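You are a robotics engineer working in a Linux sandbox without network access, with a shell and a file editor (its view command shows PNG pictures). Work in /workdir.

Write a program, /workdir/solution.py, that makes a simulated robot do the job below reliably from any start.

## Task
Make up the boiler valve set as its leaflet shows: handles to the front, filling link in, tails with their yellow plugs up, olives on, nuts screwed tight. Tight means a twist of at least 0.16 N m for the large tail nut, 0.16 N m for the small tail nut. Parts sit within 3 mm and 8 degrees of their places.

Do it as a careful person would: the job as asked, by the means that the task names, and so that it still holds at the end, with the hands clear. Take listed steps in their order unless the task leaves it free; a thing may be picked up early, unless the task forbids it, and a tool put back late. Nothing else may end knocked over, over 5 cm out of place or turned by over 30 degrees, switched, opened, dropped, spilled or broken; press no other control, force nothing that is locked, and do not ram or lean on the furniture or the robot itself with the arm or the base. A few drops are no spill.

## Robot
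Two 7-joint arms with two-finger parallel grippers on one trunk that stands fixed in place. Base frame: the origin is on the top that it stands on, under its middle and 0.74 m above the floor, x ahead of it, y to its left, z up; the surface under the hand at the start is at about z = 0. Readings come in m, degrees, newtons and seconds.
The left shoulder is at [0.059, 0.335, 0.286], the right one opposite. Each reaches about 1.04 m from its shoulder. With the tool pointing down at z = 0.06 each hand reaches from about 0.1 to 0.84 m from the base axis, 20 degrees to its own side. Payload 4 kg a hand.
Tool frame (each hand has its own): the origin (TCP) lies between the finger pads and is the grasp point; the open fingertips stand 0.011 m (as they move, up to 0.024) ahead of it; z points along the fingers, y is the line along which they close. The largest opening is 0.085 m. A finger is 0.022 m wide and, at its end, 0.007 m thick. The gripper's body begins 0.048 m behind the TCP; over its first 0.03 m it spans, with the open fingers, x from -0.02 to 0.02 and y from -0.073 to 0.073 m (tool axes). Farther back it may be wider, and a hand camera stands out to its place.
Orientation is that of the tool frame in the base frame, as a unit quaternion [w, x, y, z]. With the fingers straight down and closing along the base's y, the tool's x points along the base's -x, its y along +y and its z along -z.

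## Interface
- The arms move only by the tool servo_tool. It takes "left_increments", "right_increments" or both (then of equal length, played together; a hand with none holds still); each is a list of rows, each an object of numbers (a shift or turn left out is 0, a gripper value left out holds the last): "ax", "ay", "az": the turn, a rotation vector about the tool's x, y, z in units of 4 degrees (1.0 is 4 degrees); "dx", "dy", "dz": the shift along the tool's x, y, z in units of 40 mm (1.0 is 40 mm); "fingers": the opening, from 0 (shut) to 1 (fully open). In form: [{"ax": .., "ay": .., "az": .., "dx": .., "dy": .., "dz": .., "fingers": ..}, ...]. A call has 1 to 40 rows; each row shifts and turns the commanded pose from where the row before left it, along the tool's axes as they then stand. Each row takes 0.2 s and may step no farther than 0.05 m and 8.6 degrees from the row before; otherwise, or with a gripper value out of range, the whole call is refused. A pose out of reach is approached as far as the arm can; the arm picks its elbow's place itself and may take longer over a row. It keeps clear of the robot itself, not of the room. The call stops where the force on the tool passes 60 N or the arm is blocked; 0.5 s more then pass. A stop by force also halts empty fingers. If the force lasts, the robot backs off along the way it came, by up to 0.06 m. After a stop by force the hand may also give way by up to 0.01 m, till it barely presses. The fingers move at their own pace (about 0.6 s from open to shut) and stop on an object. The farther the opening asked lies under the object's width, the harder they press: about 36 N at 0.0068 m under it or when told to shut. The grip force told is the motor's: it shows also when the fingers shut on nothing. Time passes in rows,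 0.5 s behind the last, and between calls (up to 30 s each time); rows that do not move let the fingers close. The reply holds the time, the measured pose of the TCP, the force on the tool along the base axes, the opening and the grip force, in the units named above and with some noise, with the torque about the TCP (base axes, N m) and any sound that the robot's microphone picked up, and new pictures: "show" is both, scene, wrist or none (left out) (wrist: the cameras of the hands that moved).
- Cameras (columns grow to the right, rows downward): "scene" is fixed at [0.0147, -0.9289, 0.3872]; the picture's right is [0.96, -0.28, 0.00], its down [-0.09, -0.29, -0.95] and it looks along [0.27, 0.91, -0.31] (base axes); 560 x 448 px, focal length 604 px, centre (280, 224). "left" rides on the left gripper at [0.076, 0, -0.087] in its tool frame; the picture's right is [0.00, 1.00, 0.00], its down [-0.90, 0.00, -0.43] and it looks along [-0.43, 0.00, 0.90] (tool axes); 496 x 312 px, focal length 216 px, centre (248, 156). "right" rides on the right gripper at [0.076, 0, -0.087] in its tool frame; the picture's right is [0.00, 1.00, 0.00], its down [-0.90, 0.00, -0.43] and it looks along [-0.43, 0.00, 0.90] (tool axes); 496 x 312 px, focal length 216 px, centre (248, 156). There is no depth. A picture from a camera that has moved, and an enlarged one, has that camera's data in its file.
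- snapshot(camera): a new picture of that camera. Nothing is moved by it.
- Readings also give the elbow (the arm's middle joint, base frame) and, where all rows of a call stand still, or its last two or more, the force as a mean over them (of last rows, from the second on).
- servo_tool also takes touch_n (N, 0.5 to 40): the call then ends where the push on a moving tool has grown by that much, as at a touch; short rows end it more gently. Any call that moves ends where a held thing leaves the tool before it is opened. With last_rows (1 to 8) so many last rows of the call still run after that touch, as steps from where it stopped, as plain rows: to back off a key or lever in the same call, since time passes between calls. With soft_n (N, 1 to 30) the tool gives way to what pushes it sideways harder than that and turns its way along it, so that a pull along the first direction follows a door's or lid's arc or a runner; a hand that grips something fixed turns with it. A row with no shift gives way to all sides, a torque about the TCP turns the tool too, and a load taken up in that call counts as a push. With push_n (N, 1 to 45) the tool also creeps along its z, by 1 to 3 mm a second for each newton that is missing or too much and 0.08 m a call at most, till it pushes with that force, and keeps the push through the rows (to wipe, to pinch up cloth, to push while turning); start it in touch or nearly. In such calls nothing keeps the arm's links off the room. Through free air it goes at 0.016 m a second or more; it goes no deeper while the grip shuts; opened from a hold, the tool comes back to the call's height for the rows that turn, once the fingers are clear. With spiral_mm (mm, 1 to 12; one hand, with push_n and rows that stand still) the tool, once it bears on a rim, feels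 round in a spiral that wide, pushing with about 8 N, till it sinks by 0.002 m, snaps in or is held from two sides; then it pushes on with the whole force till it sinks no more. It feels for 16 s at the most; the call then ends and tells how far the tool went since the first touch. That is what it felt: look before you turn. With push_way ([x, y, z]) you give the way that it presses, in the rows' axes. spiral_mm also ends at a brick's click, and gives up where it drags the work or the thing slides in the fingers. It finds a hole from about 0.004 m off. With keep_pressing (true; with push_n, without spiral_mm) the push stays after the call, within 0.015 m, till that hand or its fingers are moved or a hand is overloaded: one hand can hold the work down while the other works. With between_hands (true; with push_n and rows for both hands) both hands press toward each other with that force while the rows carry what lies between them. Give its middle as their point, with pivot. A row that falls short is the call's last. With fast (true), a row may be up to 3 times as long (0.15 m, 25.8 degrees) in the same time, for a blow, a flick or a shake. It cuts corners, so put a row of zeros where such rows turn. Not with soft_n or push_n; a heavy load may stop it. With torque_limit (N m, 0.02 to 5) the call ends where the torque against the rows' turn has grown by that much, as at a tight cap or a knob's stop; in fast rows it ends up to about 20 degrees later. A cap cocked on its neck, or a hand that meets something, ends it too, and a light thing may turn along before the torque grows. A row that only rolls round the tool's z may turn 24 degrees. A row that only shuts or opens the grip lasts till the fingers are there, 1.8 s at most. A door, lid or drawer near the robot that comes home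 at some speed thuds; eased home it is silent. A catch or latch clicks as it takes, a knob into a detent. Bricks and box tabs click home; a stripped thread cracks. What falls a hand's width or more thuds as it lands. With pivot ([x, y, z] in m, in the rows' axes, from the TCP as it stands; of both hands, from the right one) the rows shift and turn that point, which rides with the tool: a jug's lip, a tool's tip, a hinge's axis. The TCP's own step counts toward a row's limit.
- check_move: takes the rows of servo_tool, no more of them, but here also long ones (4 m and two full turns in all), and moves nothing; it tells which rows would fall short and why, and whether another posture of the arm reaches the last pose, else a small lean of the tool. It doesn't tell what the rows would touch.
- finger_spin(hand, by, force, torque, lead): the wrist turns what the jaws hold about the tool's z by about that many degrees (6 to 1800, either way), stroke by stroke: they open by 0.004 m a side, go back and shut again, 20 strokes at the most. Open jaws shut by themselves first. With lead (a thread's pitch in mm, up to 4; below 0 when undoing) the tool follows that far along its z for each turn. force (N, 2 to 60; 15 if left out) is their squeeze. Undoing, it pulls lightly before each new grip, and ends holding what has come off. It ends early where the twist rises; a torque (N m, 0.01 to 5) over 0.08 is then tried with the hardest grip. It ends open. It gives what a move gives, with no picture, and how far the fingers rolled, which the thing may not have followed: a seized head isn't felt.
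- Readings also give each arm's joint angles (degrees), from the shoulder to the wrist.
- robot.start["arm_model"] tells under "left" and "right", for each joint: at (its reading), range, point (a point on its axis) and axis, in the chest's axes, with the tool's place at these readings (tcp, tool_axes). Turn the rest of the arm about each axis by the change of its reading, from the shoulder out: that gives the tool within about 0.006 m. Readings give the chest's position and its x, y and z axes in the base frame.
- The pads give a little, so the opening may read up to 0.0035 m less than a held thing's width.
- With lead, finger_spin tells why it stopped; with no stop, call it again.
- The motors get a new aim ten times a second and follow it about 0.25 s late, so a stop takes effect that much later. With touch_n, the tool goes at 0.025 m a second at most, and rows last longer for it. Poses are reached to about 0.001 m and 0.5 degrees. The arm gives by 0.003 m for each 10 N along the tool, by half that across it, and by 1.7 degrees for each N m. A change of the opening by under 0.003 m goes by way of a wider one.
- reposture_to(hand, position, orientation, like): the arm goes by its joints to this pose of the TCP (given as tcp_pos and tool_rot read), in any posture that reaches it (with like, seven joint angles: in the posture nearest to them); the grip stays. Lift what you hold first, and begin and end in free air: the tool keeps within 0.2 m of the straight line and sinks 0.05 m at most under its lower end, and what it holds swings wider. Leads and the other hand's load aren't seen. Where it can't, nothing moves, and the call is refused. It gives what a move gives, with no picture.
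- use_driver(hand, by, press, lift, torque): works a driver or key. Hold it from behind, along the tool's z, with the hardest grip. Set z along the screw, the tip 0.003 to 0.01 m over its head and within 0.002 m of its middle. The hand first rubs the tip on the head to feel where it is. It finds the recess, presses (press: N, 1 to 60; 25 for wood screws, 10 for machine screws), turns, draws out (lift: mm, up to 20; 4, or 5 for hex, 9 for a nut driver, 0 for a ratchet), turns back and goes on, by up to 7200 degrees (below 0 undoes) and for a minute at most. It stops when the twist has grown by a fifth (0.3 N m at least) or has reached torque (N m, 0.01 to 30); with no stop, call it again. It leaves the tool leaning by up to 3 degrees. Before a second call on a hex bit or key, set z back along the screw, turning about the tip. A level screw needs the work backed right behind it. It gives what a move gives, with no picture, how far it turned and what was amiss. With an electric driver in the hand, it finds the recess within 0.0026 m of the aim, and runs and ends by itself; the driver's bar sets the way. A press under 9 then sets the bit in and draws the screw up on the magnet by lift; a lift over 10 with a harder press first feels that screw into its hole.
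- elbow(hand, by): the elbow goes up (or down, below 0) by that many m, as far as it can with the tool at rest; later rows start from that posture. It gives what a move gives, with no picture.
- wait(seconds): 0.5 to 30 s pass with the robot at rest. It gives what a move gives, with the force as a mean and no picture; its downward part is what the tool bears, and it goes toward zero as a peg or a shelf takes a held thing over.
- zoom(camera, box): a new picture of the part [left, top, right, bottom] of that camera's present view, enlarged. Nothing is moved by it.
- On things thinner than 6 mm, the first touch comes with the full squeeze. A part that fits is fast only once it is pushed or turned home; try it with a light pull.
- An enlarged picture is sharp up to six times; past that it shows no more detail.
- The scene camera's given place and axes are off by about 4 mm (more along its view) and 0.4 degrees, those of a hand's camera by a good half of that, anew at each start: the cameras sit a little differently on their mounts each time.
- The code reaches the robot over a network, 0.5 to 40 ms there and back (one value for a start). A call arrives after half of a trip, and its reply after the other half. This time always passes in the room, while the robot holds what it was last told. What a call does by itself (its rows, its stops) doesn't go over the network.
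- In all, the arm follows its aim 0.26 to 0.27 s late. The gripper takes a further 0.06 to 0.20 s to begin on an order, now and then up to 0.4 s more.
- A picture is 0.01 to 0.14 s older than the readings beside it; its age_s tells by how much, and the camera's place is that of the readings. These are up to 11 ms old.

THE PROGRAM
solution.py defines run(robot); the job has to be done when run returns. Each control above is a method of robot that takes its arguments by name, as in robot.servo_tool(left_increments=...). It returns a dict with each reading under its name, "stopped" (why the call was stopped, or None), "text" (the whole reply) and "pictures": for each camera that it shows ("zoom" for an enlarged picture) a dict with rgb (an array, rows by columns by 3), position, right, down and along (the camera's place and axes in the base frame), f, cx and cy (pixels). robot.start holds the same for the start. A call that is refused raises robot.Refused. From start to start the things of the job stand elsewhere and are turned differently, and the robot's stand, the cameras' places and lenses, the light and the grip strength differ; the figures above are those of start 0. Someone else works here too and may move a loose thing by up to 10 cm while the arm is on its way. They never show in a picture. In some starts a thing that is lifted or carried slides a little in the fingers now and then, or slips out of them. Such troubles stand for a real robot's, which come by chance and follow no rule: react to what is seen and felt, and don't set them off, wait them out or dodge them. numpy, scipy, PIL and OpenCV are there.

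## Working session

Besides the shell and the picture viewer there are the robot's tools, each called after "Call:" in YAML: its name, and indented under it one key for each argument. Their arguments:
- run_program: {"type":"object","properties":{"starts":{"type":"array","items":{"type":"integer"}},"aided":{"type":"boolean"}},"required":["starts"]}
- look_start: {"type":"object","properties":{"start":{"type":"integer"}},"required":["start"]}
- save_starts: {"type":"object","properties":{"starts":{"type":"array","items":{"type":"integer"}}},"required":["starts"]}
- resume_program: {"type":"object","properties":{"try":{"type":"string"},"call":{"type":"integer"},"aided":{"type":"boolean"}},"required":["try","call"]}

Start 0 reads:
time_s: 0.0
left_tcp_pos: [0.4452, 0.5673, 0.3447]
left_tool_rot: [0.0, 0.0, 1.0, 0.0]
left_force: [0.1, -0.1, 0.0]
left_ft_torque: [-0.01, 0.0, -0.01]
left_width: 0.085
left_gripper_force: 0.0
left_joint angles: [-9.2, 20.7, 34.1, 76.8, -11.5, 85.9, -137.6]
left_elbow: [0.2096, 0.3603, 0.6761]
right_tcp_pos: [0.3761, -0.0094, 0.267]
right_tool_rot: [0.0, 0.0, 1.0, 0.001]
right_force: [0.2, 0.7, 0.1]
right_ft_torque: [-0.01, -0.03, -0.02]
right_width: 0.0853
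right_gripper_force: 0.1
right_joint angles: [43.1, 21.3, -3.1, 87.5, 1.2, 71.1, 133.7]
right_elbow: [0.1741, -0.2287, 0.6769]
chest position: [0.0001, -0.0, 0.2858]
chest axes: [[1.0, 0.0, 0.0], [0.0, 1.0, 0.0], [0.0, 0.0, 1.0]]
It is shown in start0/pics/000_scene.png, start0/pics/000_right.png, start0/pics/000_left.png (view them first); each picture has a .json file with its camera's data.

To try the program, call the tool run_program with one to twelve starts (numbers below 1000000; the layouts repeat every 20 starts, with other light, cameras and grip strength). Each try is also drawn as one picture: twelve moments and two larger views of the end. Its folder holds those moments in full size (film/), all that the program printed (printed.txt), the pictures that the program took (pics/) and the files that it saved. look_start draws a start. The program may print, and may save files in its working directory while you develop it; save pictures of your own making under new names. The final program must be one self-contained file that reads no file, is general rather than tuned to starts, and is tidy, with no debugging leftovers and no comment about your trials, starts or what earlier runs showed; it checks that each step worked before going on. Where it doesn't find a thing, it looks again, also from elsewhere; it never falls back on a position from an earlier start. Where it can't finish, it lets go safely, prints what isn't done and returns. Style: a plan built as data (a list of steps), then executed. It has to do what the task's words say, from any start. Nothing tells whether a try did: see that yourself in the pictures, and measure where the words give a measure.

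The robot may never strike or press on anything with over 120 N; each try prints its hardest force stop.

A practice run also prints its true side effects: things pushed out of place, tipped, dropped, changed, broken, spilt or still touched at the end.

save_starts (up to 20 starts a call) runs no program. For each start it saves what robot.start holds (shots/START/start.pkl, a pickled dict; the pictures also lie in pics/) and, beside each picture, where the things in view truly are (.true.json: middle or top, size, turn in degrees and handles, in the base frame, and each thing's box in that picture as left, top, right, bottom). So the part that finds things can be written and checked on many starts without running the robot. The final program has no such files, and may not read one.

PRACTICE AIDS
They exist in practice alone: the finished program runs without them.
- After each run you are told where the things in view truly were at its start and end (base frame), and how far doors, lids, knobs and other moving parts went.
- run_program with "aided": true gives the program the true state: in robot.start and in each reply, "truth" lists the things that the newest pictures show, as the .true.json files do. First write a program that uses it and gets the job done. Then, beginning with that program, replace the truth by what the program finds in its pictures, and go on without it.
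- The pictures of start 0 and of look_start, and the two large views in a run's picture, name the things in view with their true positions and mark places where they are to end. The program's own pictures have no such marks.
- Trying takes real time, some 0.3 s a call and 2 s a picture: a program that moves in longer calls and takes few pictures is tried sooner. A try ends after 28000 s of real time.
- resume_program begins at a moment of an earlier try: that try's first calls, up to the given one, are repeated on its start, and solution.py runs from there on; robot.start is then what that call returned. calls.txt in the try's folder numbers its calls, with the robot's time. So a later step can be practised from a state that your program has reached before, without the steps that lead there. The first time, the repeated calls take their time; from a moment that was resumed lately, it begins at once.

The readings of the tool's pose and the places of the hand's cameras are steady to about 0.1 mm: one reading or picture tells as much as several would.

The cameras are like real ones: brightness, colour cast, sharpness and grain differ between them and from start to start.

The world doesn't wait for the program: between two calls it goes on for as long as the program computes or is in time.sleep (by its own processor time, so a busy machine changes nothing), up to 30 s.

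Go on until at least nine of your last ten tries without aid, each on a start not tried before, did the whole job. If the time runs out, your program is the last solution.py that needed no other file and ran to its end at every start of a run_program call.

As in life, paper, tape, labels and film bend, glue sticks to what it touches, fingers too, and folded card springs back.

```bash
cd /workdir; ls -laR . | head -50; cat start0/pics/*.json; nproc; free -g; python3 -c "import sys; print(sys.version)"; pip list 2>/dev/null
```

```text
.:
total 16
drwxr-xr-x  4 agent agent 4096 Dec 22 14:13 .
drwxr-xr-x 22 root  root  4096 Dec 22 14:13 ..
drwxr-xr-x  2 agent agent 4096 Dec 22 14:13 pics
drwxr-xr-x  3 agent agent 4096 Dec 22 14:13 start0

./pics:
total 8
drwxr-xr-x 2 agent agent 4096 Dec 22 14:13 .
drwxr-xr-x 4 agent agent 4096 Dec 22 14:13 ..

./start0:
total 12
drwxr-xr-x 3 agent agent 4096 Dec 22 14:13 .
drwxr-xr-x 4 agent agent 4096 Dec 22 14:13 ..
drwxr-xr-x 2 agent agent 4096 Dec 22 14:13 pics

./start0/pics:
total 796
drwxr-xr-x 2 agent agent   4096 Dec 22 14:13 .
drwxr-xr-x 3 agent agent   4096 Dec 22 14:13 ..
-rw-r--r-- 1 agent agent    196 Jan  1  1970 000_left.json
-rw-r--r-- 1 agent agent 189797 Jan  1  1970 000_left.png
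-rw-r--r-- 1 agent agent    193 Jan  1  1970 000_right.json
-rw-r--r-- 1 agent agent 224611 Jan  1  1970 000_right.png
-rw-r--r-- 1 agent agent    197 Jan  1  1970 000_scene.json
-rw-r--r-- 1 agent agent 373164 Jan  1  1970 000_scene.png
{"position": [0.3702, 0.5667, 0.432], "right": [0.0009, 1.0, -0.0011], "down": [0.9029, -0.0004, 0.4298], "along": [0.4298, -0.0014, -0.9029], "f": 215.7, "cx": 248.0, "cy": 156.0, "age_s": 0.134}{"position": [0.3007, -0.009, 0.3541], "right": [0.0011, 1.0, -0.0], "down": [0.9026, -0.001, 0.4305], "along": [0.4305, -0.0005, -0.9026], "f": 215.7, "cx": 248.0, "cy": 156.0, "age_s": 0.109}{"position": [0.0147, -0.9289, 0.3872], "right": [0.9594, -0.282, 0.0], "down": [-0.0863, -0.2937, -0.952], "along": [0.2685, 0.9134, -0.3061], "f": 603.7, "cx": 280.0, "cy": 224.0, "age_s": 0.138}2
               total        used        free      shared  buff/cache   available
Mem:               3           0           3           0           0           3
Swap:              0           0           0
3.13.15 (main, Aug  5 2026, 12:25:43) [GCC 15.3.0]
```

View /workdir/start0/pics/000_scene.png

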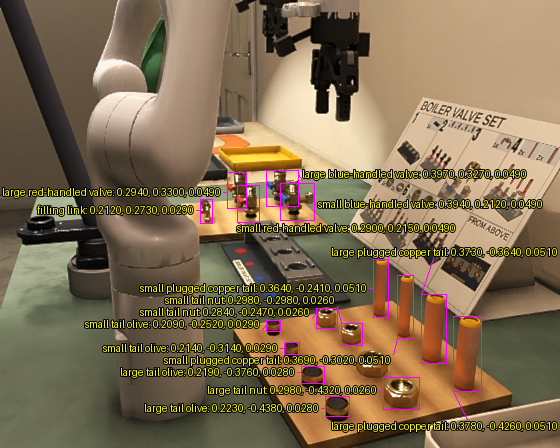

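View /workdir/start0/pics/000_right.png

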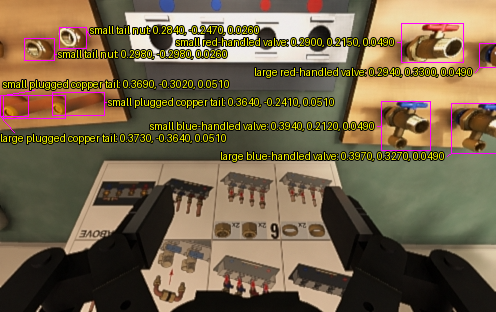

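View /workdir/start0/pics/000_left.png

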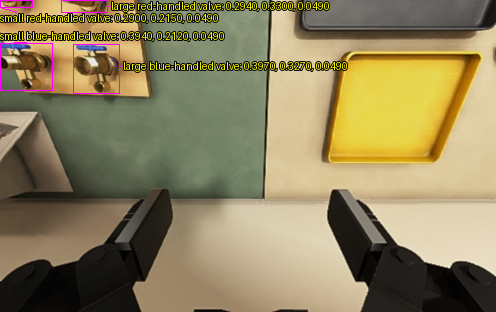

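Call:
save_starts:
  starts: [0,1,2,3,4,5,6,7,8,9,10,11,12,13,14,15,16,17,18,19]

```text
shots/0: start.pkl, pics/000_scene.true.json, pics/000_right.true.json, pics/000_left.true.json
shots/1: start.pkl, pics/000_scene.true.json, pics/000_right.true.json, pics/000_left.true.json
shots/2: start.pkl, pics/000_scene.true.json, pics/000_right.true.json, pics/000_left.true.json
shots/3: start.pkl, pics/000_scene.true.json, pics/000_right.true.json, pics/000_left.true.json
shots/4: start.pkl, pics/000_scene.true.json, pics/000_right.true.json, pics/000_left.true.json
shots/5: start.pkl, pics/000_scene.true.json, pics/000_right.true.json, pics/000_left.true.json
shots/6: start.pkl, pics/000_scene.true.json, pics/000_right.true.json, pics/000_left.true.json
shots/7: start.pkl, pics/000_scene.true.json, pics/000_right.true.json, pics/000_left.true.json
shots/8: start.pkl, pics/000_scene.true.json, pics/000_right.true.json, pics/000_left.true.json
shots/9: start.pkl, pics/000_scene.true.json, pics/000_right.true.json, pics/000_left.true.json
shots/10: start.pkl, pics/000_scene.true.json, pics/000_right.true.json, pics/000_left.true.json
shots/11: start.pkl, pics/000_scene.true.json, pics/000_right.true.json, pics/000_left.true.json
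shots/12: start.pkl, pics/000_scene.true.json, pics/000_right.true.json, pics/000_left.true.json
shots/13: start.pkl, pics/000_scene.true.json, pics/000_right.true.json, pics/000_left.true.json
shots/14: start.pkl, pics/000_scene.true.json, pics/000_right.true.json, pics/000_left.true.json
shots/15: start.pkl, pics/000_scene.true.json, pics/000_right.true.json, pics/000_left.true.json
shots/16: start.pkl, pics/000_scene.true.json, pics/000_right.true.json, pics/000_left.true.json
shots/17: start.pkl, pics/000_scene.true.json, pics/000_right.true.json, pics/000_left.true.json
shots/18: start.pkl, pics/000_scene.true.json, pics/000_right.true.json, pics/000_left.true.json
shots/19: start.pkl, pics/000_scene.true.json, pics/000_right.true.json, pics/000_left.true.json
```

```bash
cd /workdir; ls shots/0 shots/0/pics; cat shots/0/pics/000_scene.true.json; echo; python3 -c "
import pickle
d=pickle.load(open('shots/0/start.pkl','rb'))
for k,v in d.items():
    if k=='pictures':
        for c,p in v.items(): print(c,{a:(b if a!='rgb' else b.shape) for a,b in p.items()})
    else: print(k,repr(v))
import numpy,scipy,cv2,PIL
print(numpy.__version__,scipy.__version__,cv2.__version__,PIL.__version__)
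"
```

```text
shots/0:
pics
start.pkl

shots/0/pics:
000_left.json
000_left.png
000_left.true.json
000_right.json
000_right.png
000_right.true.json
000_scene.json
000_scene.png
000_scene.true.json
{"time_s": 0.0, "things": [{"name": "large red-handled valve", "centre": [0.294, 0.33, 0.049], "size": [0.041, 0.044, 0.087], "yaw": -92.0, "tilt": 0, "foot_top_z": [0.005, 0.092], "box": [227, 172, 246, 208]}, {"name": "large plugged copper tail", "centre": [0.378, -0.426, 0.051], "size": [0.022, 0.022, 0.092], "yaw": -86.0, "tilt": 0, "foot_top_z": [0.005, 0.097], "box": [453, 316, 481, 391]}, {"name": "large tail olive", "centre": [0.223, -0.438, 0.028], "size": [0.025, 0.025, 0.007], "yaw": -86.0, "tilt": 0, "foot_top_z": [0.025, 0.032], "box": [325, 396, 349, 416]}, {"name": "small red-handled valve", "centre": [0.29, 0.215, 0.049], "size": [0.038, 0.04, 0.087], "yaw": -92.0, "tilt": 0, "foot_top_z": [0.005, 0.092], "box": [237, 185, 259, 222]}, {"name": "small plugged copper tail", "centre": [0.364, -0.241, 0.051], "size": [0.015, 0.015, 0.092], "yaw": -86.0, "tilt": 0, "foot_top_z": [0.005, 0.097], "box": [373, 259, 388, 317]}, {"name": "small tail olive", "centre": [0.209, -0.252, 0.029], "size": [0.018, 0.018, 0.007], "yaw": -86.0, "tilt": 0, "foot_top_z": [0.025, 0.032], "box": [266, 320, 280, 331]}, {"name": "small blue-handled valve", "centre": [0.394, 0.212, 0.049], "size": [0.038, 0.067, 0.087], "yaw": -92.0, "tilt": 0, "foot_top_z": [0.005, 0.092], "box": [280, 183, 314, 220]}, {"name": "small plugged copper tail", "centre": [0.369, -0.302, 0.051], "size": [0.015, 0.015, 0.092], "yaw": -86.0, "tilt": 0, "foot_top_z": [0.005, 0.097], "box": [397, 275, 413, 338]}, {"name": "small tail olive", "centre": [0.214, -0.314, 0.029], "size": [0.018, 0.018, 0.007], "yaw":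 -86.0, "tilt": 0, "foot_top_z": [0.025, 0.032], "box": [284, 342, 299, 354]}, {"name": "large blue-handled valve", "centre": [0.397, 0.327, 0.049], "size": [0.041, 0.069, 0.087], "yaw": -92.0, "tilt": 0, "foot_top_z": [0.005, 0.092], "box": [266, 170, 298, 206]}, {"name": "large plugged copper tail", "centre": [0.373, -0.364, 0.051], "size": [0.022, 0.022, 0.092], "yaw": -86.0, "tilt": 0, "foot_top_z": [0.005, 0.097], "box": [421, 294, 446, 363]}, {"name": "large tail olive", "centre": [0.219, -0.376, 0.028], "size": [0.025, 0.025, 0.007], "yaw": -86.0, "tilt": 0, "foot_top_z": [0.025, 0.032], "box": [301, 366, 324, 383]}, {"name": "filling link", "centre": [0.212, 0.273, 0.029], "size": [0.081, 0.02, 0.046], "yaw": -92.0, "tilt": 0, "foot_top_z": [0.006, 0.052], "box": [200, 199, 212, 223]}, {"name": "large tail nut", "centre": [0.298, -0.432, 0.026], "size": [0.037, 0.032, 0.018], "yaw": -86.0, "tilt": 0, "foot_top_z": [0.017, 0.036], "box": [383, 377, 419, 409]}, {"name": "small tail nut", "centre": [0.284, -0.247, 0.026], "size": [0.027, 0.024, 0.018], "yaw": -86.0, "tilt": 0, "foot_top_z": [0.017, 0.036], "box": [316, 308, 337, 328]}, {"name": "small tail nut", "centre": [0.298, -0.298, 0.026], "size": [0.027, 0.024, 0.018], "yaw": 77.0, "tilt": 0, "foot_top_z": [0.017, 0.036], "box": [341, 323, 362, 345]}]}
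stopped None
text 'time_s: 0.0\nleft_tcp_pos: [0.4452, 0.5673, 0.3447]\nleft_tool_rot: [0.0, 0.0, 1.0, 0.0]\nleft_force: [0.1, -0.1, 0.0]\nleft_ft_torque: [-0.01, 0.0, -0.01]\nleft_width: 0.085\nleft_gripper_force: 0.0\nleft_joint angles: [-9.2, 20.7, 34.1, 76.8, -11.5, 85.9, -137.6]\nleft_elbow: [0.2096, 0.3603, 0.6761]\nright_tcp_pos: [0.3761, -0.0094, 0.267]\nright_tool_rot: [0.0, 0.0, 1.0, 0.001]\nright_force: [0.2, 0.7, 0.1]\nright_ft_torque: [-0.01, -0.03, -0.02]\nright_width: 0.0853\nright_gripper_force: 0.1\nright_joint angles: [43.1, 21.3, -3.1, 87.5, 1.2, 71.1, 133.7]\nright_elbow: [0.1741, -0.2287, 0.6769]\nchest position: [0.0001, -0.0, 0.2858]\nchest axes: [[1.0, 0.0, 0.0], [0.0, 1.0, 0.0], [0.0, 0.0, 1.0]]'
time_s 0.0
left_tcp_pos [0.4452, 0.5673, 0.3447]
left_tool_rot [0.0, 0.0, 1.0, 0.0]
left_force [0.1, -0.1, 0.0]
left_ft_torque [-0.01, 0.0, -0.01]
left_width 0.085
left_gripper_force 0.0
left_joint angles [-9.2, 20.7, 34.1, 76.8, -11.5, 85.9, -137.6]
left_elbow [0.2096, 0.3603, 0.6761]
right_tcp_pos [0.3761, -0.0094, 0.267]
right_tool_rot [0.0, 0.0, 1.0, 0.001]
right_force [0.2, 0.7, 0.1]
right_ft_torque [-0.01, -0.03, -0.02]
right_width 0.0853
right_gripper_force 0.1
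right_joint angles [43.1, 21.3, -3.1, 87.5, 1.2, 71.1, 133.7]
right_elbow [0.1741, -0.2287, 0.6769]
chest position [0.0001, -0.0, 0.2858]
chest axes [[1.0, 0.0, 0.0], [0.0, 1.0, 0.0], [0.0, 0.0, 1.0]]
scene {'position': array([ 0.0147, -0.9289,  0.3872]), 'right': array([ 0.9594, -0.282 ,  0.    ]), 'down': array([-0.0863, -0.2937, -0.952 ]), 'along': array([ 0.2685,  0.9134, -0.3061]), 'f': 603.7, 'cx': 280.0, 'cy': 224.0, 'age_s': 0.138, 'rgb': (448, 560, 3)}
right {'position': array([ 0.3007, -0.009 ,  0.3541]), 'right': array([ 0.0011,  1.    , -0.    ]), 'down': array([ 0.9026, -0.001 ,  0.4305]), 'along': array([ 4.305e-01, -5.000e-04, -9.026e-01]), 'f': 215.7, 'cx': 248.0, 'cy': 156.0, 'age_s': 0.109, 'rgb': (312, 496, 3)}
left {'position': array([0.3702, 0.5667, 0.432 ]), 'right': array([ 9.0e-04,  1.0e+00, -1.1e-03]), 'down': array([ 9.029e-01, -4.000e-04,  4.298e-01]), 'along': array([ 0.4298, -0.0014, -0.9029]), 'f': 215.7, 'cx': 248.0, 'cy': 156.0, 'age_s': 0.134, 'rgb': (312, 496, 3)}
arm_model {'left': {'at': [-9.19, 20.75, 34.15, 76.79, -11.5, 85.88, -137.59], 'range': [[-175.0, 175.0], [-126.0, 126.0], [-175.0, 175.0], [2.0, 145.0], [-175.0, 175.0], [-117.0, 117.0], [-175.0, 175.0]], 'point': [[0.06, 0.33, -0.1283], [0.0591, 0.3353, 0.0], [0.1317, 0.3535, 0.1968], [0.2094, 0.3607, 0.3922], [0.3671, 0.4963, 0.376], [0.4452, 0.5674, 0.3684], [0.4453, 0.5673, 0.2009]], 'axis': [[0.0, 0.0, -1.0], [-0.1597, 0.9872, 0.0], [0.3497, 0.0566, 0.9351], [-0.6503, 0.7332, 0.1988], [0.7364, 0.6727, -0.0718], [-0.6744, 0.7383, 0.0], [0.0, 0.0001, -1.0]], 'slides': [False, False, False, False, False, False, False], 'tcp': [0.4453, 0.5673, 0.0589], 'tool_axes': [[-1.0, -0.0001, 0.0], [-0.0001, 1.0, 0.0001], [0.0, 0.0001, -1.0]]}, 'right': {'at': [43.08, 21.35, -3.07, 87.51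, 1.17, 71.1, 133.68], 'range': [[-175.0, 175.0], [-126.0, 126.0], [-175.0, 175.0], [2.0, 145.0], [-175.0, 175.0], [-117.0, 117.0], [-175.0, 175.0]], 'point': [[0.06, -0.33, -0.1283], [0.0637, -0.3339, 0.0], [0.124, -0.2863, 0.196], [0.1753, -0.2295, 0.3921], [0.307, -0.0824, 0.3249], [0.3761, -0.0098, 0.2907], [0.3761, -0.0095, 0.1233]], 'axis': [[0.0, 0.0, 1.0], [-0.683, 0.7304, 0.0], [-0.2659, -0.2486, -0.9314], [-0.7185, 0.6953, 0.0195], [-0.6536, -0.6845, 0.3227], [-0.7232, 0.6906, 0.0002], [-0.0007, -0.001, 1.0]], 'slides': [False, False, False, False, False, False, False], 'tcp': [0.3762, -0.0094, -0.0188], 'tool_axes': [[-1.0, 0.0001, -0.0007], [0.0001, 1.0, 0.001], [0.0007, 0.001, -1.0]]}}
2.3.5 1.16.1 4.12.0 12.3.0
```

```bash
cd /workdir; cat > solution.py <<'EOF'
import numpy as np, os, sys
from PIL import Image
def save(r,name,cam='zoom'):
    Image.fromarray(r['pictures'][cam]['rgb']).save(name+'.png')
def run(robot):
    print(os.getcwd(), os.listdir('.'), __file__ if '__file__' in globals() else None)
    print([m for m in dir(robot) if not m.startswith('_')])
    r=robot.zoom(camera='scene',box=[340,90,560,320]); save(r,'leaf_scene'); print(r['text'], {k:v for k,v in r['pictures']['zoom'].items() if k!='rgb'}, r['pictures']['zoom']['rgb'].shape)
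    r=robot.zoom(camera='scene',box=[180,160,330,230]); save(r,'valves_scene'); print(r['pictures']['zoom']['rgb'].shape)
    r=robot.zoom(camera='scene',box=[210,220,370,320]); save(r,'jig_scene'); print(r['pictures']['zoom']['rgb'].shape)
    r=robot.zoom(camera='scene',box=[250,250,500,448]); save(r,'tails_scene'); print(r['pictures']['zoom']['rgb'].shape)
    print(robot.start.get('truth'))
EOF
```

```text
(no output)
```

Call:
run_program:
  starts: [0]
  aided: true

```text
start 0: the program ran to its end; ended at 1 s after 4 calls; force stops 0; side effects: none; picture: runs/002_start0/film.png
truly, at the start (base frame, m): large red-handled valve middle [0.294, 0.33, 0.049], turned -92.0 degrees; large plugged copper tail middle [0.378, -0.426, 0.051], turned -86.0 degrees; large tail olive middle [0.223, -0.438, 0.028], turned -86.0 degrees; small red-handled valve middle [0.29, 0.215, 0.049], turned -92.0 degrees; small plugged copper tail middle [0.364, -0.241, 0.051], turned -86.0 degrees; small tail olive middle [0.209, -0.252, 0.029], turned -86.0 degrees; small blue-handled valve middle [0.394, 0.212, 0.049], turned -92.0 degrees; small plugged copper tail middle [0.369, -0.302, 0.051], turned -86.0 degrees; small tail olive middle [0.214, -0.314, 0.029], turned -86.0 degrees; large blue-handled valve middle [0.397, 0.327, 0.049], turned -92.0 degrees; large plugged copper tail middle [0.373, -0.364, 0.051], turned -86.0 degrees; large tail olive middle [0.219, -0.376, 0.028], turned -86.0 degrees; filling link middle [0.212, 0.273, 0.029], turned -92.0 degrees; large tail nut middle [0.298, -0.432, 0.026], turned -86.0 degrees; small tail nut middle [0.284, -0.247, 0.026], turned -86.0 degrees; small tail nut middle [0.298, -0.298, 0.026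], turned 77.0 degrees
truly, at the end (base frame, m): large red-handled valve middle [0.294, 0.33, 0.049], turned -92.0 degrees; large plugged copper tail middle [0.378, -0.426, 0.051], turned -86.0 degrees; large tail olive middle [0.223, -0.438, 0.028], turned -86.0 degrees; small red-handled valve middle [0.29, 0.215, 0.049], turned -92.0 degrees; small plugged copper tail middle [0.364, -0.241, 0.051], turned -86.0 degrees; small tail olive middle [0.209, -0.252, 0.029], turned -86.0 degrees; small blue-handled valve middle [0.394, 0.212, 0.049], turned -92.0 degrees; small plugged copper tail middle [0.369, -0.302, 0.051], turned -86.0 degrees; small tail olive middle [0.214, -0.314, 0.029], turned -86.0 degrees; large blue-handled valve middle [0.397, 0.327, 0.049], turned -92.0 degrees; large plugged copper tail middle [0.373, -0.364, 0.051], turned -86.0 degrees; large tail olive middle [0.219, -0.376, 0.028], turned -86.0 degrees; filling link middle [0.212, 0.273, 0.029], turned -92.0 degrees; large tail nut middle [0.298, -0.432, 0.026], turned -86.0 degrees; small tail nut middle [0.284, -0.247, 0.026], turned -86.0 degrees; small tail nut middle [0.298, -0.298, 0.026], turned 77.0 degrees
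8, 560, 3)
(448, 560, 3)
(448, 560, 3)
(448, 560, 3)
[{'name': 'large red-handled valve', 'centre': [0.294, 0.33, 0.049], 'size': [0.041, 0.044, 0.087], 'yaw': -92.0, 'tilt': 0, 'foot_top_z': [0.005, 0.092]}, {'name': 'large plugged copper tail', 'centre': [0.378, -0.426, 0.051], 'size': [0.022, 0.022, 0.092], 'yaw': -86.0, 'tilt': 0, 'foot_top_z': [0.005, 0.097]}, {'name': 'large tail olive', 'centre': [0.223, -0.438, 0.028], 'size': [0.025, 0.025, 0.007], 'yaw': -86.0, 'tilt': 0, 'foot_top_z': [0.025, 0.032]}, {'name': 'small red-handled valve', 'centre': [0.29, 0.215, 0.049], 'size': [0.038, 0.04, 0.087], 'yaw': -92.0, 'tilt': 0, 'foot_top_z': [0.005, 0.092]}, {'name': 'small plugged copper tail', 'centre': [0.364, -0.241, 0.051], 'size': [0.015, 0.015, 0.092], 'yaw': -86.0, 'tilt': 0, 'foot_top_z': [0.005, 0.097]}, {'name': 'small tail olive', 'centre': [0.209, -0.252, 0.029], 'size': [0.018, 0.018, 0.007], 'yaw': -86.0, 'tilt': 0, 'foot_top_z': [0.025, 0.032]}, {'name': 'small blue-handled valve', 'centre': [0.394, 0.212, 0.049], 'size': [0.038, 0.067, 0.087], 'yaw': -92.0, 'tilt': 0, 'foot_top_z': [0.005, 0.092]}, {'name': 'small plugged copper tail', 'centre': [0.369, -0.302, 0.051], 'size': [0.015, 0.015, 0.092], 'yaw': -86.0, 'tilt': 0, 'foot_top_z': [0.005, 0.097]}, {'name': 'small tail olive', 'centre': [0.214, -0.314, 0.029], 'size': [0.018, 0.018, 0.007], 'yaw': -86.0, 'tilt': 0, 'foot_top_z': [0.025, 0.032]}, {'name': 'large blue-handled valve', 'centre': [0.397, 0.327, 0.049], 'size': [0.041, 0.069, 0.087], 'yaw': -92.0, 'tilt': 0, 'foot_top_z': [0.005, 0.092]}, {'name': 'large plugged copper tail', 'centre': [0.373, -0.364, 0.051], 'size': [0.022, 0.022, 0.092], 'yaw': -86.0, 'tilt': 0, 'foot_top_z': [0.005, 0.097]}, {'name': 'large tail olive', 'centre':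 [0.219, -0.376, 0.028], 'size': [0.025, 0.025, 0.007], 'yaw': -86.0, 'tilt': 0, 'foot_top_z': [0.025, 0.032]}, {'name': 'filling link', 'centre': [0.212, 0.273, 0.029], 'size': [0.081, 0.02, 0.046], 'yaw': -92.0, 'tilt': 0, 'foot_top_z': [0.006, 0.052]}, {'name': 'large tail nut', 'centre': [0.298, -0.432, 0.026], 'size': [0.037, 0.032, 0.018], 'yaw': -86.0, 'tilt': 0, 'foot_top_z': [0.017, 0.036]}, {'name': 'small tail nut', 'centre': [0.284, -0.247, 0.026], 'size': [0.027, 0.024, 0.018], 'yaw': -86.0, 'tilt': 0, 'foot_top_z': [0.017, 0.036]}, {'name': 'small tail nut', 'centre': [0.298, -0.298, 0.026], 'size': [0.027, 0.024, 0.018], 'yaw': 77.0, 'tilt': 0, 'foot_top_z': [0.017, 0.036]}]
```

```bash
cd /workdir; find runs -type f | head -50; head -c 1500 runs/002_start0/printed.txt; cat runs/002_start0/calls.txt
```

```text
runs/002_start0/film/01_0s.png
runs/002_start0/film/06_1s.png
runs/002_start0/film/03_0s.png
runs/002_start0/film/08_1s.png
runs/002_start0/film/11_1s.png
runs/002_start0/film/02_0s.png
runs/002_start0/film/00_0s.png
runs/002_start0/film/04_0s.png
runs/002_start0/film/07_1s.png
runs/002_start0/film/10_1s.png
runs/002_start0/film/05_0s.png
runs/002_start0/film/09_1s.png
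runs/002_start0/calls.txt
runs/002_start0/solution.py
runs/002_start0/tails_scene.png
runs/002_start0/leaf_scene.png
runs/002_start0/valves_scene.png
runs/002_start0/jig_scene.png
runs/002_start0/printed.txt
runs/002_start0/pics/004_zoom.png
runs/002_start0/pics/000_scene.png
runs/002_start0/pics/003_zoom.json
runs/002_start0/pics/000_left.json
runs/002_start0/pics/000_left.png
runs/002_start0/pics/002_zoom.json
runs/002_start0/pics/000_scene.json
runs/002_start0/pics/000_right.png
runs/002_start0/pics/001_zoom.png
runs/002_start0/pics/001_zoom.json
runs/002_start0/pics/004_zoom.json
runs/002_start0/pics/003_zoom.png
runs/002_start0/pics/002_zoom.png
runs/002_start0/pics/000_right.json
runs/002_start0/film.png
/workdir/runs/002_start0 ['.link', 'solution.py', 'printed.txt', 'pics'] solution.py
['Refused', 'start']
1.95 times; it has an f, cx and cy of its own {'position': array([ 0.0147, -0.9289,  0.3872]), 'right': array([ 0.9594, -0.282 ,  0.    ]), 'down': array([-0.0863, -0.2937, -0.952 ]), 'along': array([ 0.2685,  0.9134, -0.3061]), 'f': 1175.8, 'cx': 14.6, 'cy': 261.0, 'age_s': 0.111} (448, 560, 3)
(448, 560, 3)
(448, 560, 3)
(448, 560, 3)
[{'name': 'large red-handled valve', 'centre': [0.294, 0.33, 0.049], 'size': [0.041, 0.044, 0.087], 'yaw': -92.0, 'tilt': 0, 'foot_top_z': [0.005, 0.092]}, {'name': 'large plugged copper tail', 'centre': [0.378, -0.426, 0.051], 'size': [0.022, 0.022, 0.092], 'yaw': -86.0, 'tilt': 0, 'foot_top_z': [0.005, 0.097]}, {'name': 'large tail olive', 'centre': [0.223, -0.438, 0.028], 'size': [0.025, 0.025, 0.007], 'yaw': -86.0, 'tilt': 0, 'foot_top_z': [0.025, 0.032]}, {'name': 'small red-handled valve', 'centre': [0.29, 0.215, 0.049], 'size': [0.038, 0.04, 0.087], 'yaw': -92.0, 'tilt': 0, 'foot_top_z': [0.005, 0.092]}, {'name': 'small plugged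 copper tail', 'centre': [0.364, -0.241, 0.051], 'size': [0.015, 0.015, 0.092], 'yaw': -86.0, 'tilt': 0, 'foot_top_z': [0.005, 0.097]}, {'name': 'small tail olive', 'centre': [0.209, -0.252, 0.029], 'size': [0.018, 0.018, 0.007], 'yaw': -86.0, 'tilt': 0, 'foot_top_z': [0.025, 0.032]}, {'name': 'small blue-handled valve', 'centre': [0.394, 0.212, 0.049], 'size': [0.038, 0.067, 0.087], 'yaw': -92.0, 'tilt': 0, '1 0.0 s zoom
2 0.2 s zoom
3 0.4 s zoom
4 0.5 s zoom
```

View /workdir/runs/002_start0/film.png

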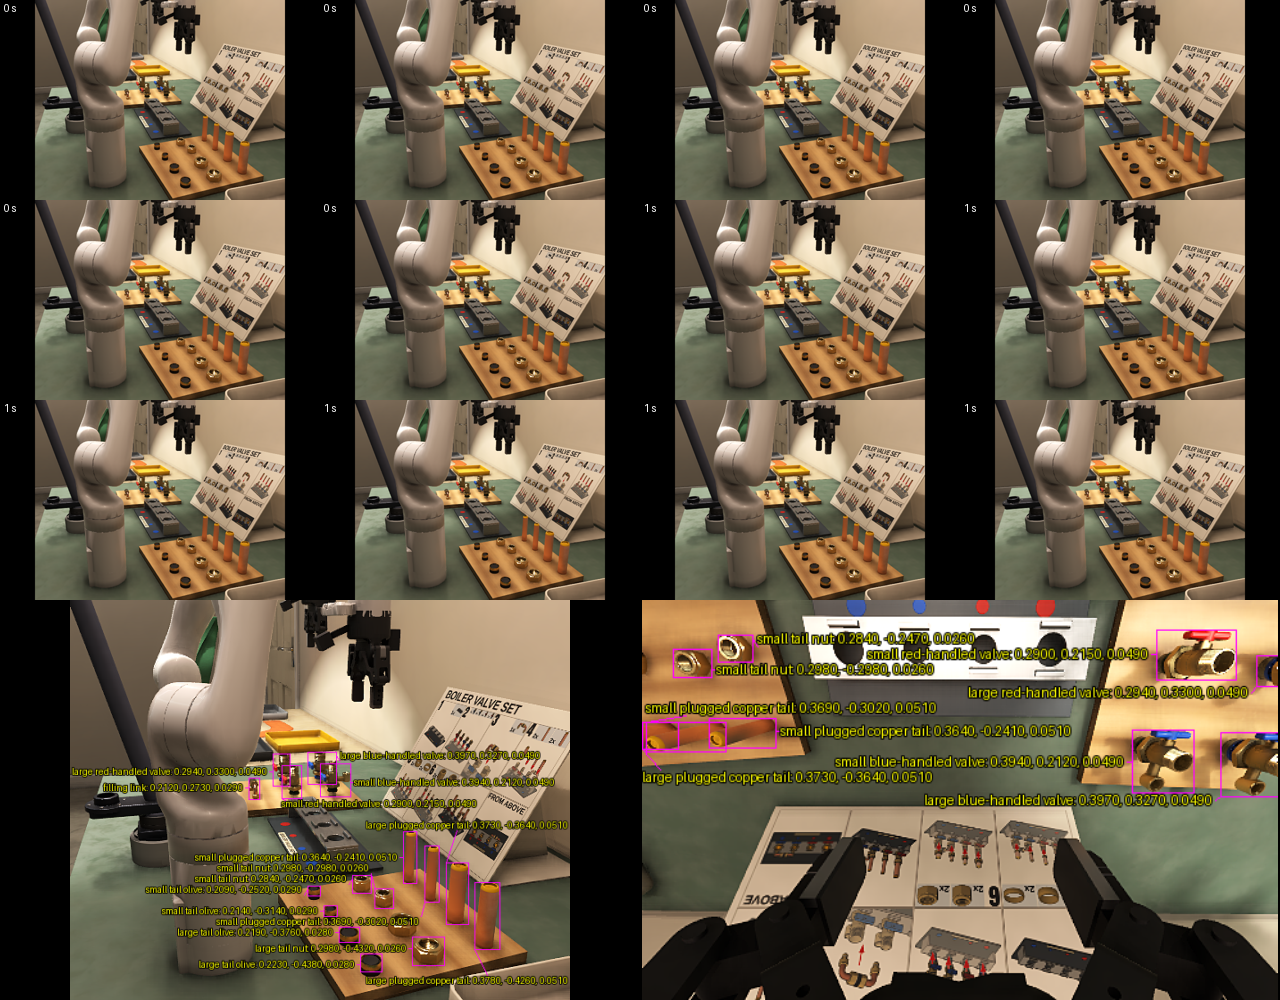

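```bash
cd /workdir; mkdir -p tmp; cat > mont.py <<'EOF'
import sys
from PIL import Image, ImageDraw
def mont(out, files, cols=2, scale=1.0, label=True):
    ims=[Image.open(f).convert('RGB') for f in files]
    if scale!=1: ims=[i.resize((int(i.width*scale),int(i.height*scale)),Image.LANCZOS) for i in ims]
    w=max(i.width for i in ims); h=max(i.height for i in ims)
    rows=(len(ims)+cols-1)//cols
    M=Image.new('RGB',(w*cols,h*rows))
    for k,i in enumerate(ims):
        M.paste(i,((k%cols)*w,(k//cols)*h))
        if label: ImageDraw.Draw(M).text(((k%cols)*w+3,(k//cols)*h+3),'/'.join(files[k].split('/')[-3:])[-40:],fill=(0,255,255))
    M.save(out)
if __name__=='__main__':
    mont(sys.argv[1],sys.argv[4:],int(sys.argv[2]),float(sys.argv[3]))
EOF
python3 mont.py tmp/m.png 2 1.3 runs/002_start0/*_scene.png
```

```text
(no output)
```

View /workdir/tmp/m.png

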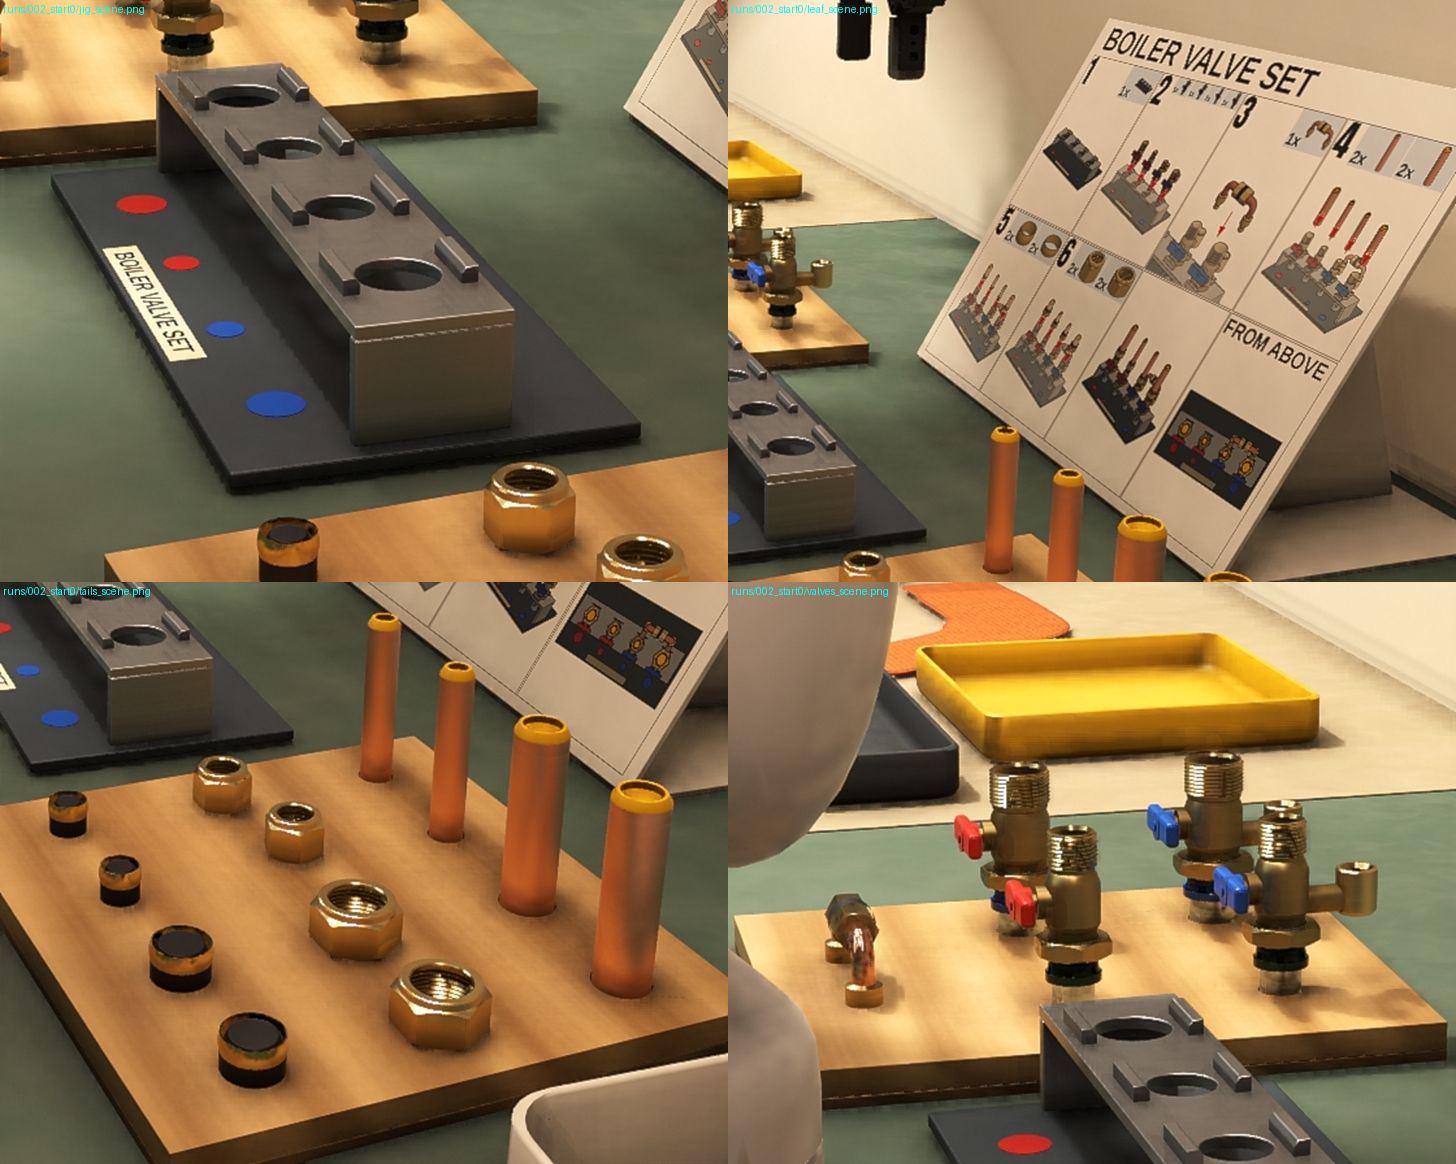

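```bash
cd /workdir; python3 mont.py tmp/m.png 4 0.8 $(for i in 0 1 2 3 4 5 6 7 8 9 10 11; do echo shots/$i/pics/000_scene.png; done); python3 mont.py tmp/m2.png 4 0.8 $(for i in $(seq 0 19); do echo shots/$i/pics/000_right.png; done)
python3 - <<'EOF'
import json,pickle
for i in range(20):
    d=pickle.load(open(f'shots/{i}/start.pkl','rb'))
    print(i,d['left_tcp_pos'],d['right_tcp_pos'],d['left_tool_rot'],d['right_tool_rot'],d['chest position'],d['pictures']['scene']['position'],d['pictures']['right']['f'],d['pictures']['left']['f'])
EOF
```

```text
0 [0.4452, 0.5673, 0.3447] [0.3761, -0.0094, 0.267] [0.0, 0.0, 1.0, 0.0] [0.0, 0.0, 1.0, 0.001] [0.0001, -0.0, 0.2858] [ 0.0147 -0.9289  0.3872] 215.7 215.7
1 [0.4962, 0.3855, 0.339] [0.3692, -0.0715, 0.3428] [0.0, 0.0, 1.0, 0.0] [0.0, 0.0, 1.0, 0.0] [-0.0, -0.0001, 0.2858] [-0.5368 -0.7712  0.9599] 215.7 215.7
2 [0.4761, 0.5826, 0.2513] [0.374, 0.0416, 0.2626] [0.0, 0.0, 1.0, 0.0] [0.0, 0.0, 1.0, 0.0] [0.0003, 0.0001, 0.2858] [-0.2749 -0.9765  0.8599] 215.7 215.7
3 [0.4712, 0.4311, 0.2954] [0.3754, 0.0237, 0.2896] [0.0, 0.0, 1.0, 0.0] [0.0, 0.0, 1.0, 0.0] [0.0, -0.0001, 0.2859] [ 0.121  -0.8059  0.7506] 215.7 215.7
4 [0.4398, 0.5315, 0.2703] [0.3731, 0.0496, 0.3408] [0.0, 0.0, 1.0, 0.0] [-0.001, 0.0, 1.0, 0.001] [0.0, -0.0002, 0.2858] [0.0367 0.9786 0.3386] 215.7 215.7
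5 [0.4453, 0.6068, 0.2805] [0.3734, 0.0483, 0.3494] [0.0, 0.0, 1.0, 0.0] [0.0, 0.0, 1.0, 0.0] [0.0, 0.0, 0.2858] [-0.0304  0.1301  1.1675] 215.7 215.7
6 [0.3925, 0.2399, 0.3383] [0.3621, -0.102, 0.3496] [0.0, 0.0, 1.0, 0.0] [0.0, 0.0, 1.0, 0.0] [-0.0001, -0.0001, 0.2859] [-0.021  -0.0083  1.0509] 215.7 215.7
7 [0.4462, 0.606, 0.2968] [0.3694, 0.0719, 0.3561] [0.0, 0.0, 1.0, 0.0] [0.0, 0.0, 1.0, 0.0] [0.0, 0.0001, 0.2857] [-0.116   0.1323  1.1147] 215.7 215.7
8 [0.3677, 0.5078, 0.3318] [0.3745, 0.0364, 0.3248] [0.0, 0.0, 1.0, 0.0] [0.0, 0.0, 1.0, 0.0] [-0.0002, 0.0001, 0.2856] [0.0321 0.1597 1.1211] 215.7 215.7
9 [0.3965, 0.3716, 0.3176] [0.3759, -0.0155, 0.2911] [0.0, 0.0, 1.0, 0.0] [0.0, 0.0, 1.0, 0.0] [-0.0001, 0.0001, 0.2858] [-0.0233 -0.8807  0.5092] 215.7 215.7
10 [0.3965, 0.446, 0.3019] [0.3762, -0.0008, 0.3159] [0.0, 0.0, 1.0, 0.0] [0.0, 0.0, 1.0, 0.0] [0.0, -0.0001, 0.2859] [-0.7745 -0.9236  1.2289] 215.7 215.7
11 [0.4208, 0.6247, 0.3013] [0.3758, 0.0142, 0.351] [0.0, 0.0, 1.0, 0.0] [0.0, 0.0, 1.0, 0.0] [-0.0002, -0.0003, 0.2859] [-0.0676  0.0739  1.1508] 215.7 215.7
12 [0.3597, 0.2865, 0.3548] [0.3761, 0.0085, 0.2476] [0.0, 0.0, 1.0, 0.0] [0.0, 0.0, 1.0, 0.0] [0.0, 0.0001, 0.2859] [ 0.0113 -0.9106  0.5224] 215.7 215.7
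13 [0.4522, 0.6015, 0.2711] [0.3739, 0.0416, 0.2967] [0.0, 0.0, 1.0, 0.0] [0.0, 0.0, 1.0, 0.0] [0.0, -0.0, 0.2857] [ 0.1065 -0.8263  0.601 ] 215.7 215.7
14 [0.4657, 0.2807, 0.2577] [0.3725, -0.0528, 0.3008] [0.001, 0.0, 1.0, 0.0] [0.0, 0.0, 1.0, 0.0] [-0.0, -0.0001, 0.286] [-0.1338  0.409   0.8224] 215.7 215.7
15 [0.4778, 0.4974, 0.3426] [0.375, -0.0301, 0.3325] [0.0, 0.0, 1.0, 0.0] [0.0, 0.0, 1.0, 0.0] [-0.0, 0.0, 0.2856] [ 0.0243 -0.9393  0.484 ] 215.7 215.7
16 [0.4328, 0.3288, 0.3341] [0.3761, -0.0009, 0.251] [0.001, -0.001, 1.0, 0.0] [0.0, 0.0, 1.0, 0.0] [-0.0001, -0.0002, 0.2858] [ 0.1326 -0.7341  0.8414] 215.7 215.7
17 [0.447, 0.6053, 0.2512] [0.3746, 0.0321, 0.2843] [0.0, 0.0, 1.0, 0.0] [0.0, -0.001, 1.0, 0.0] [-0.0001, 0.0002, 0.286] [-0.1132  0.2315  1.1542] 215.7 215.7
18 [0.354, 0.5456, 0.3561] [0.3755, 0.0241, 0.3419] [0.0, 0.0, 1.0, 0.0] [0.0, 0.0, 1.0, 0.0] [0.0, -0.0, 0.2858] [-0.1875  0.0935  1.4045] 215.7 215.7
19 [0.3589, 0.5144, 0.3471] [0.3763, 0.0011, 0.3068] [0.001, -0.001, 1.0, 0.001] [0.0, -0.001, 1.0, 0.0] [0.0001, 0.0001, 0.2858] [-0.0679  0.1033  1.1336] 215.7 215.7
```

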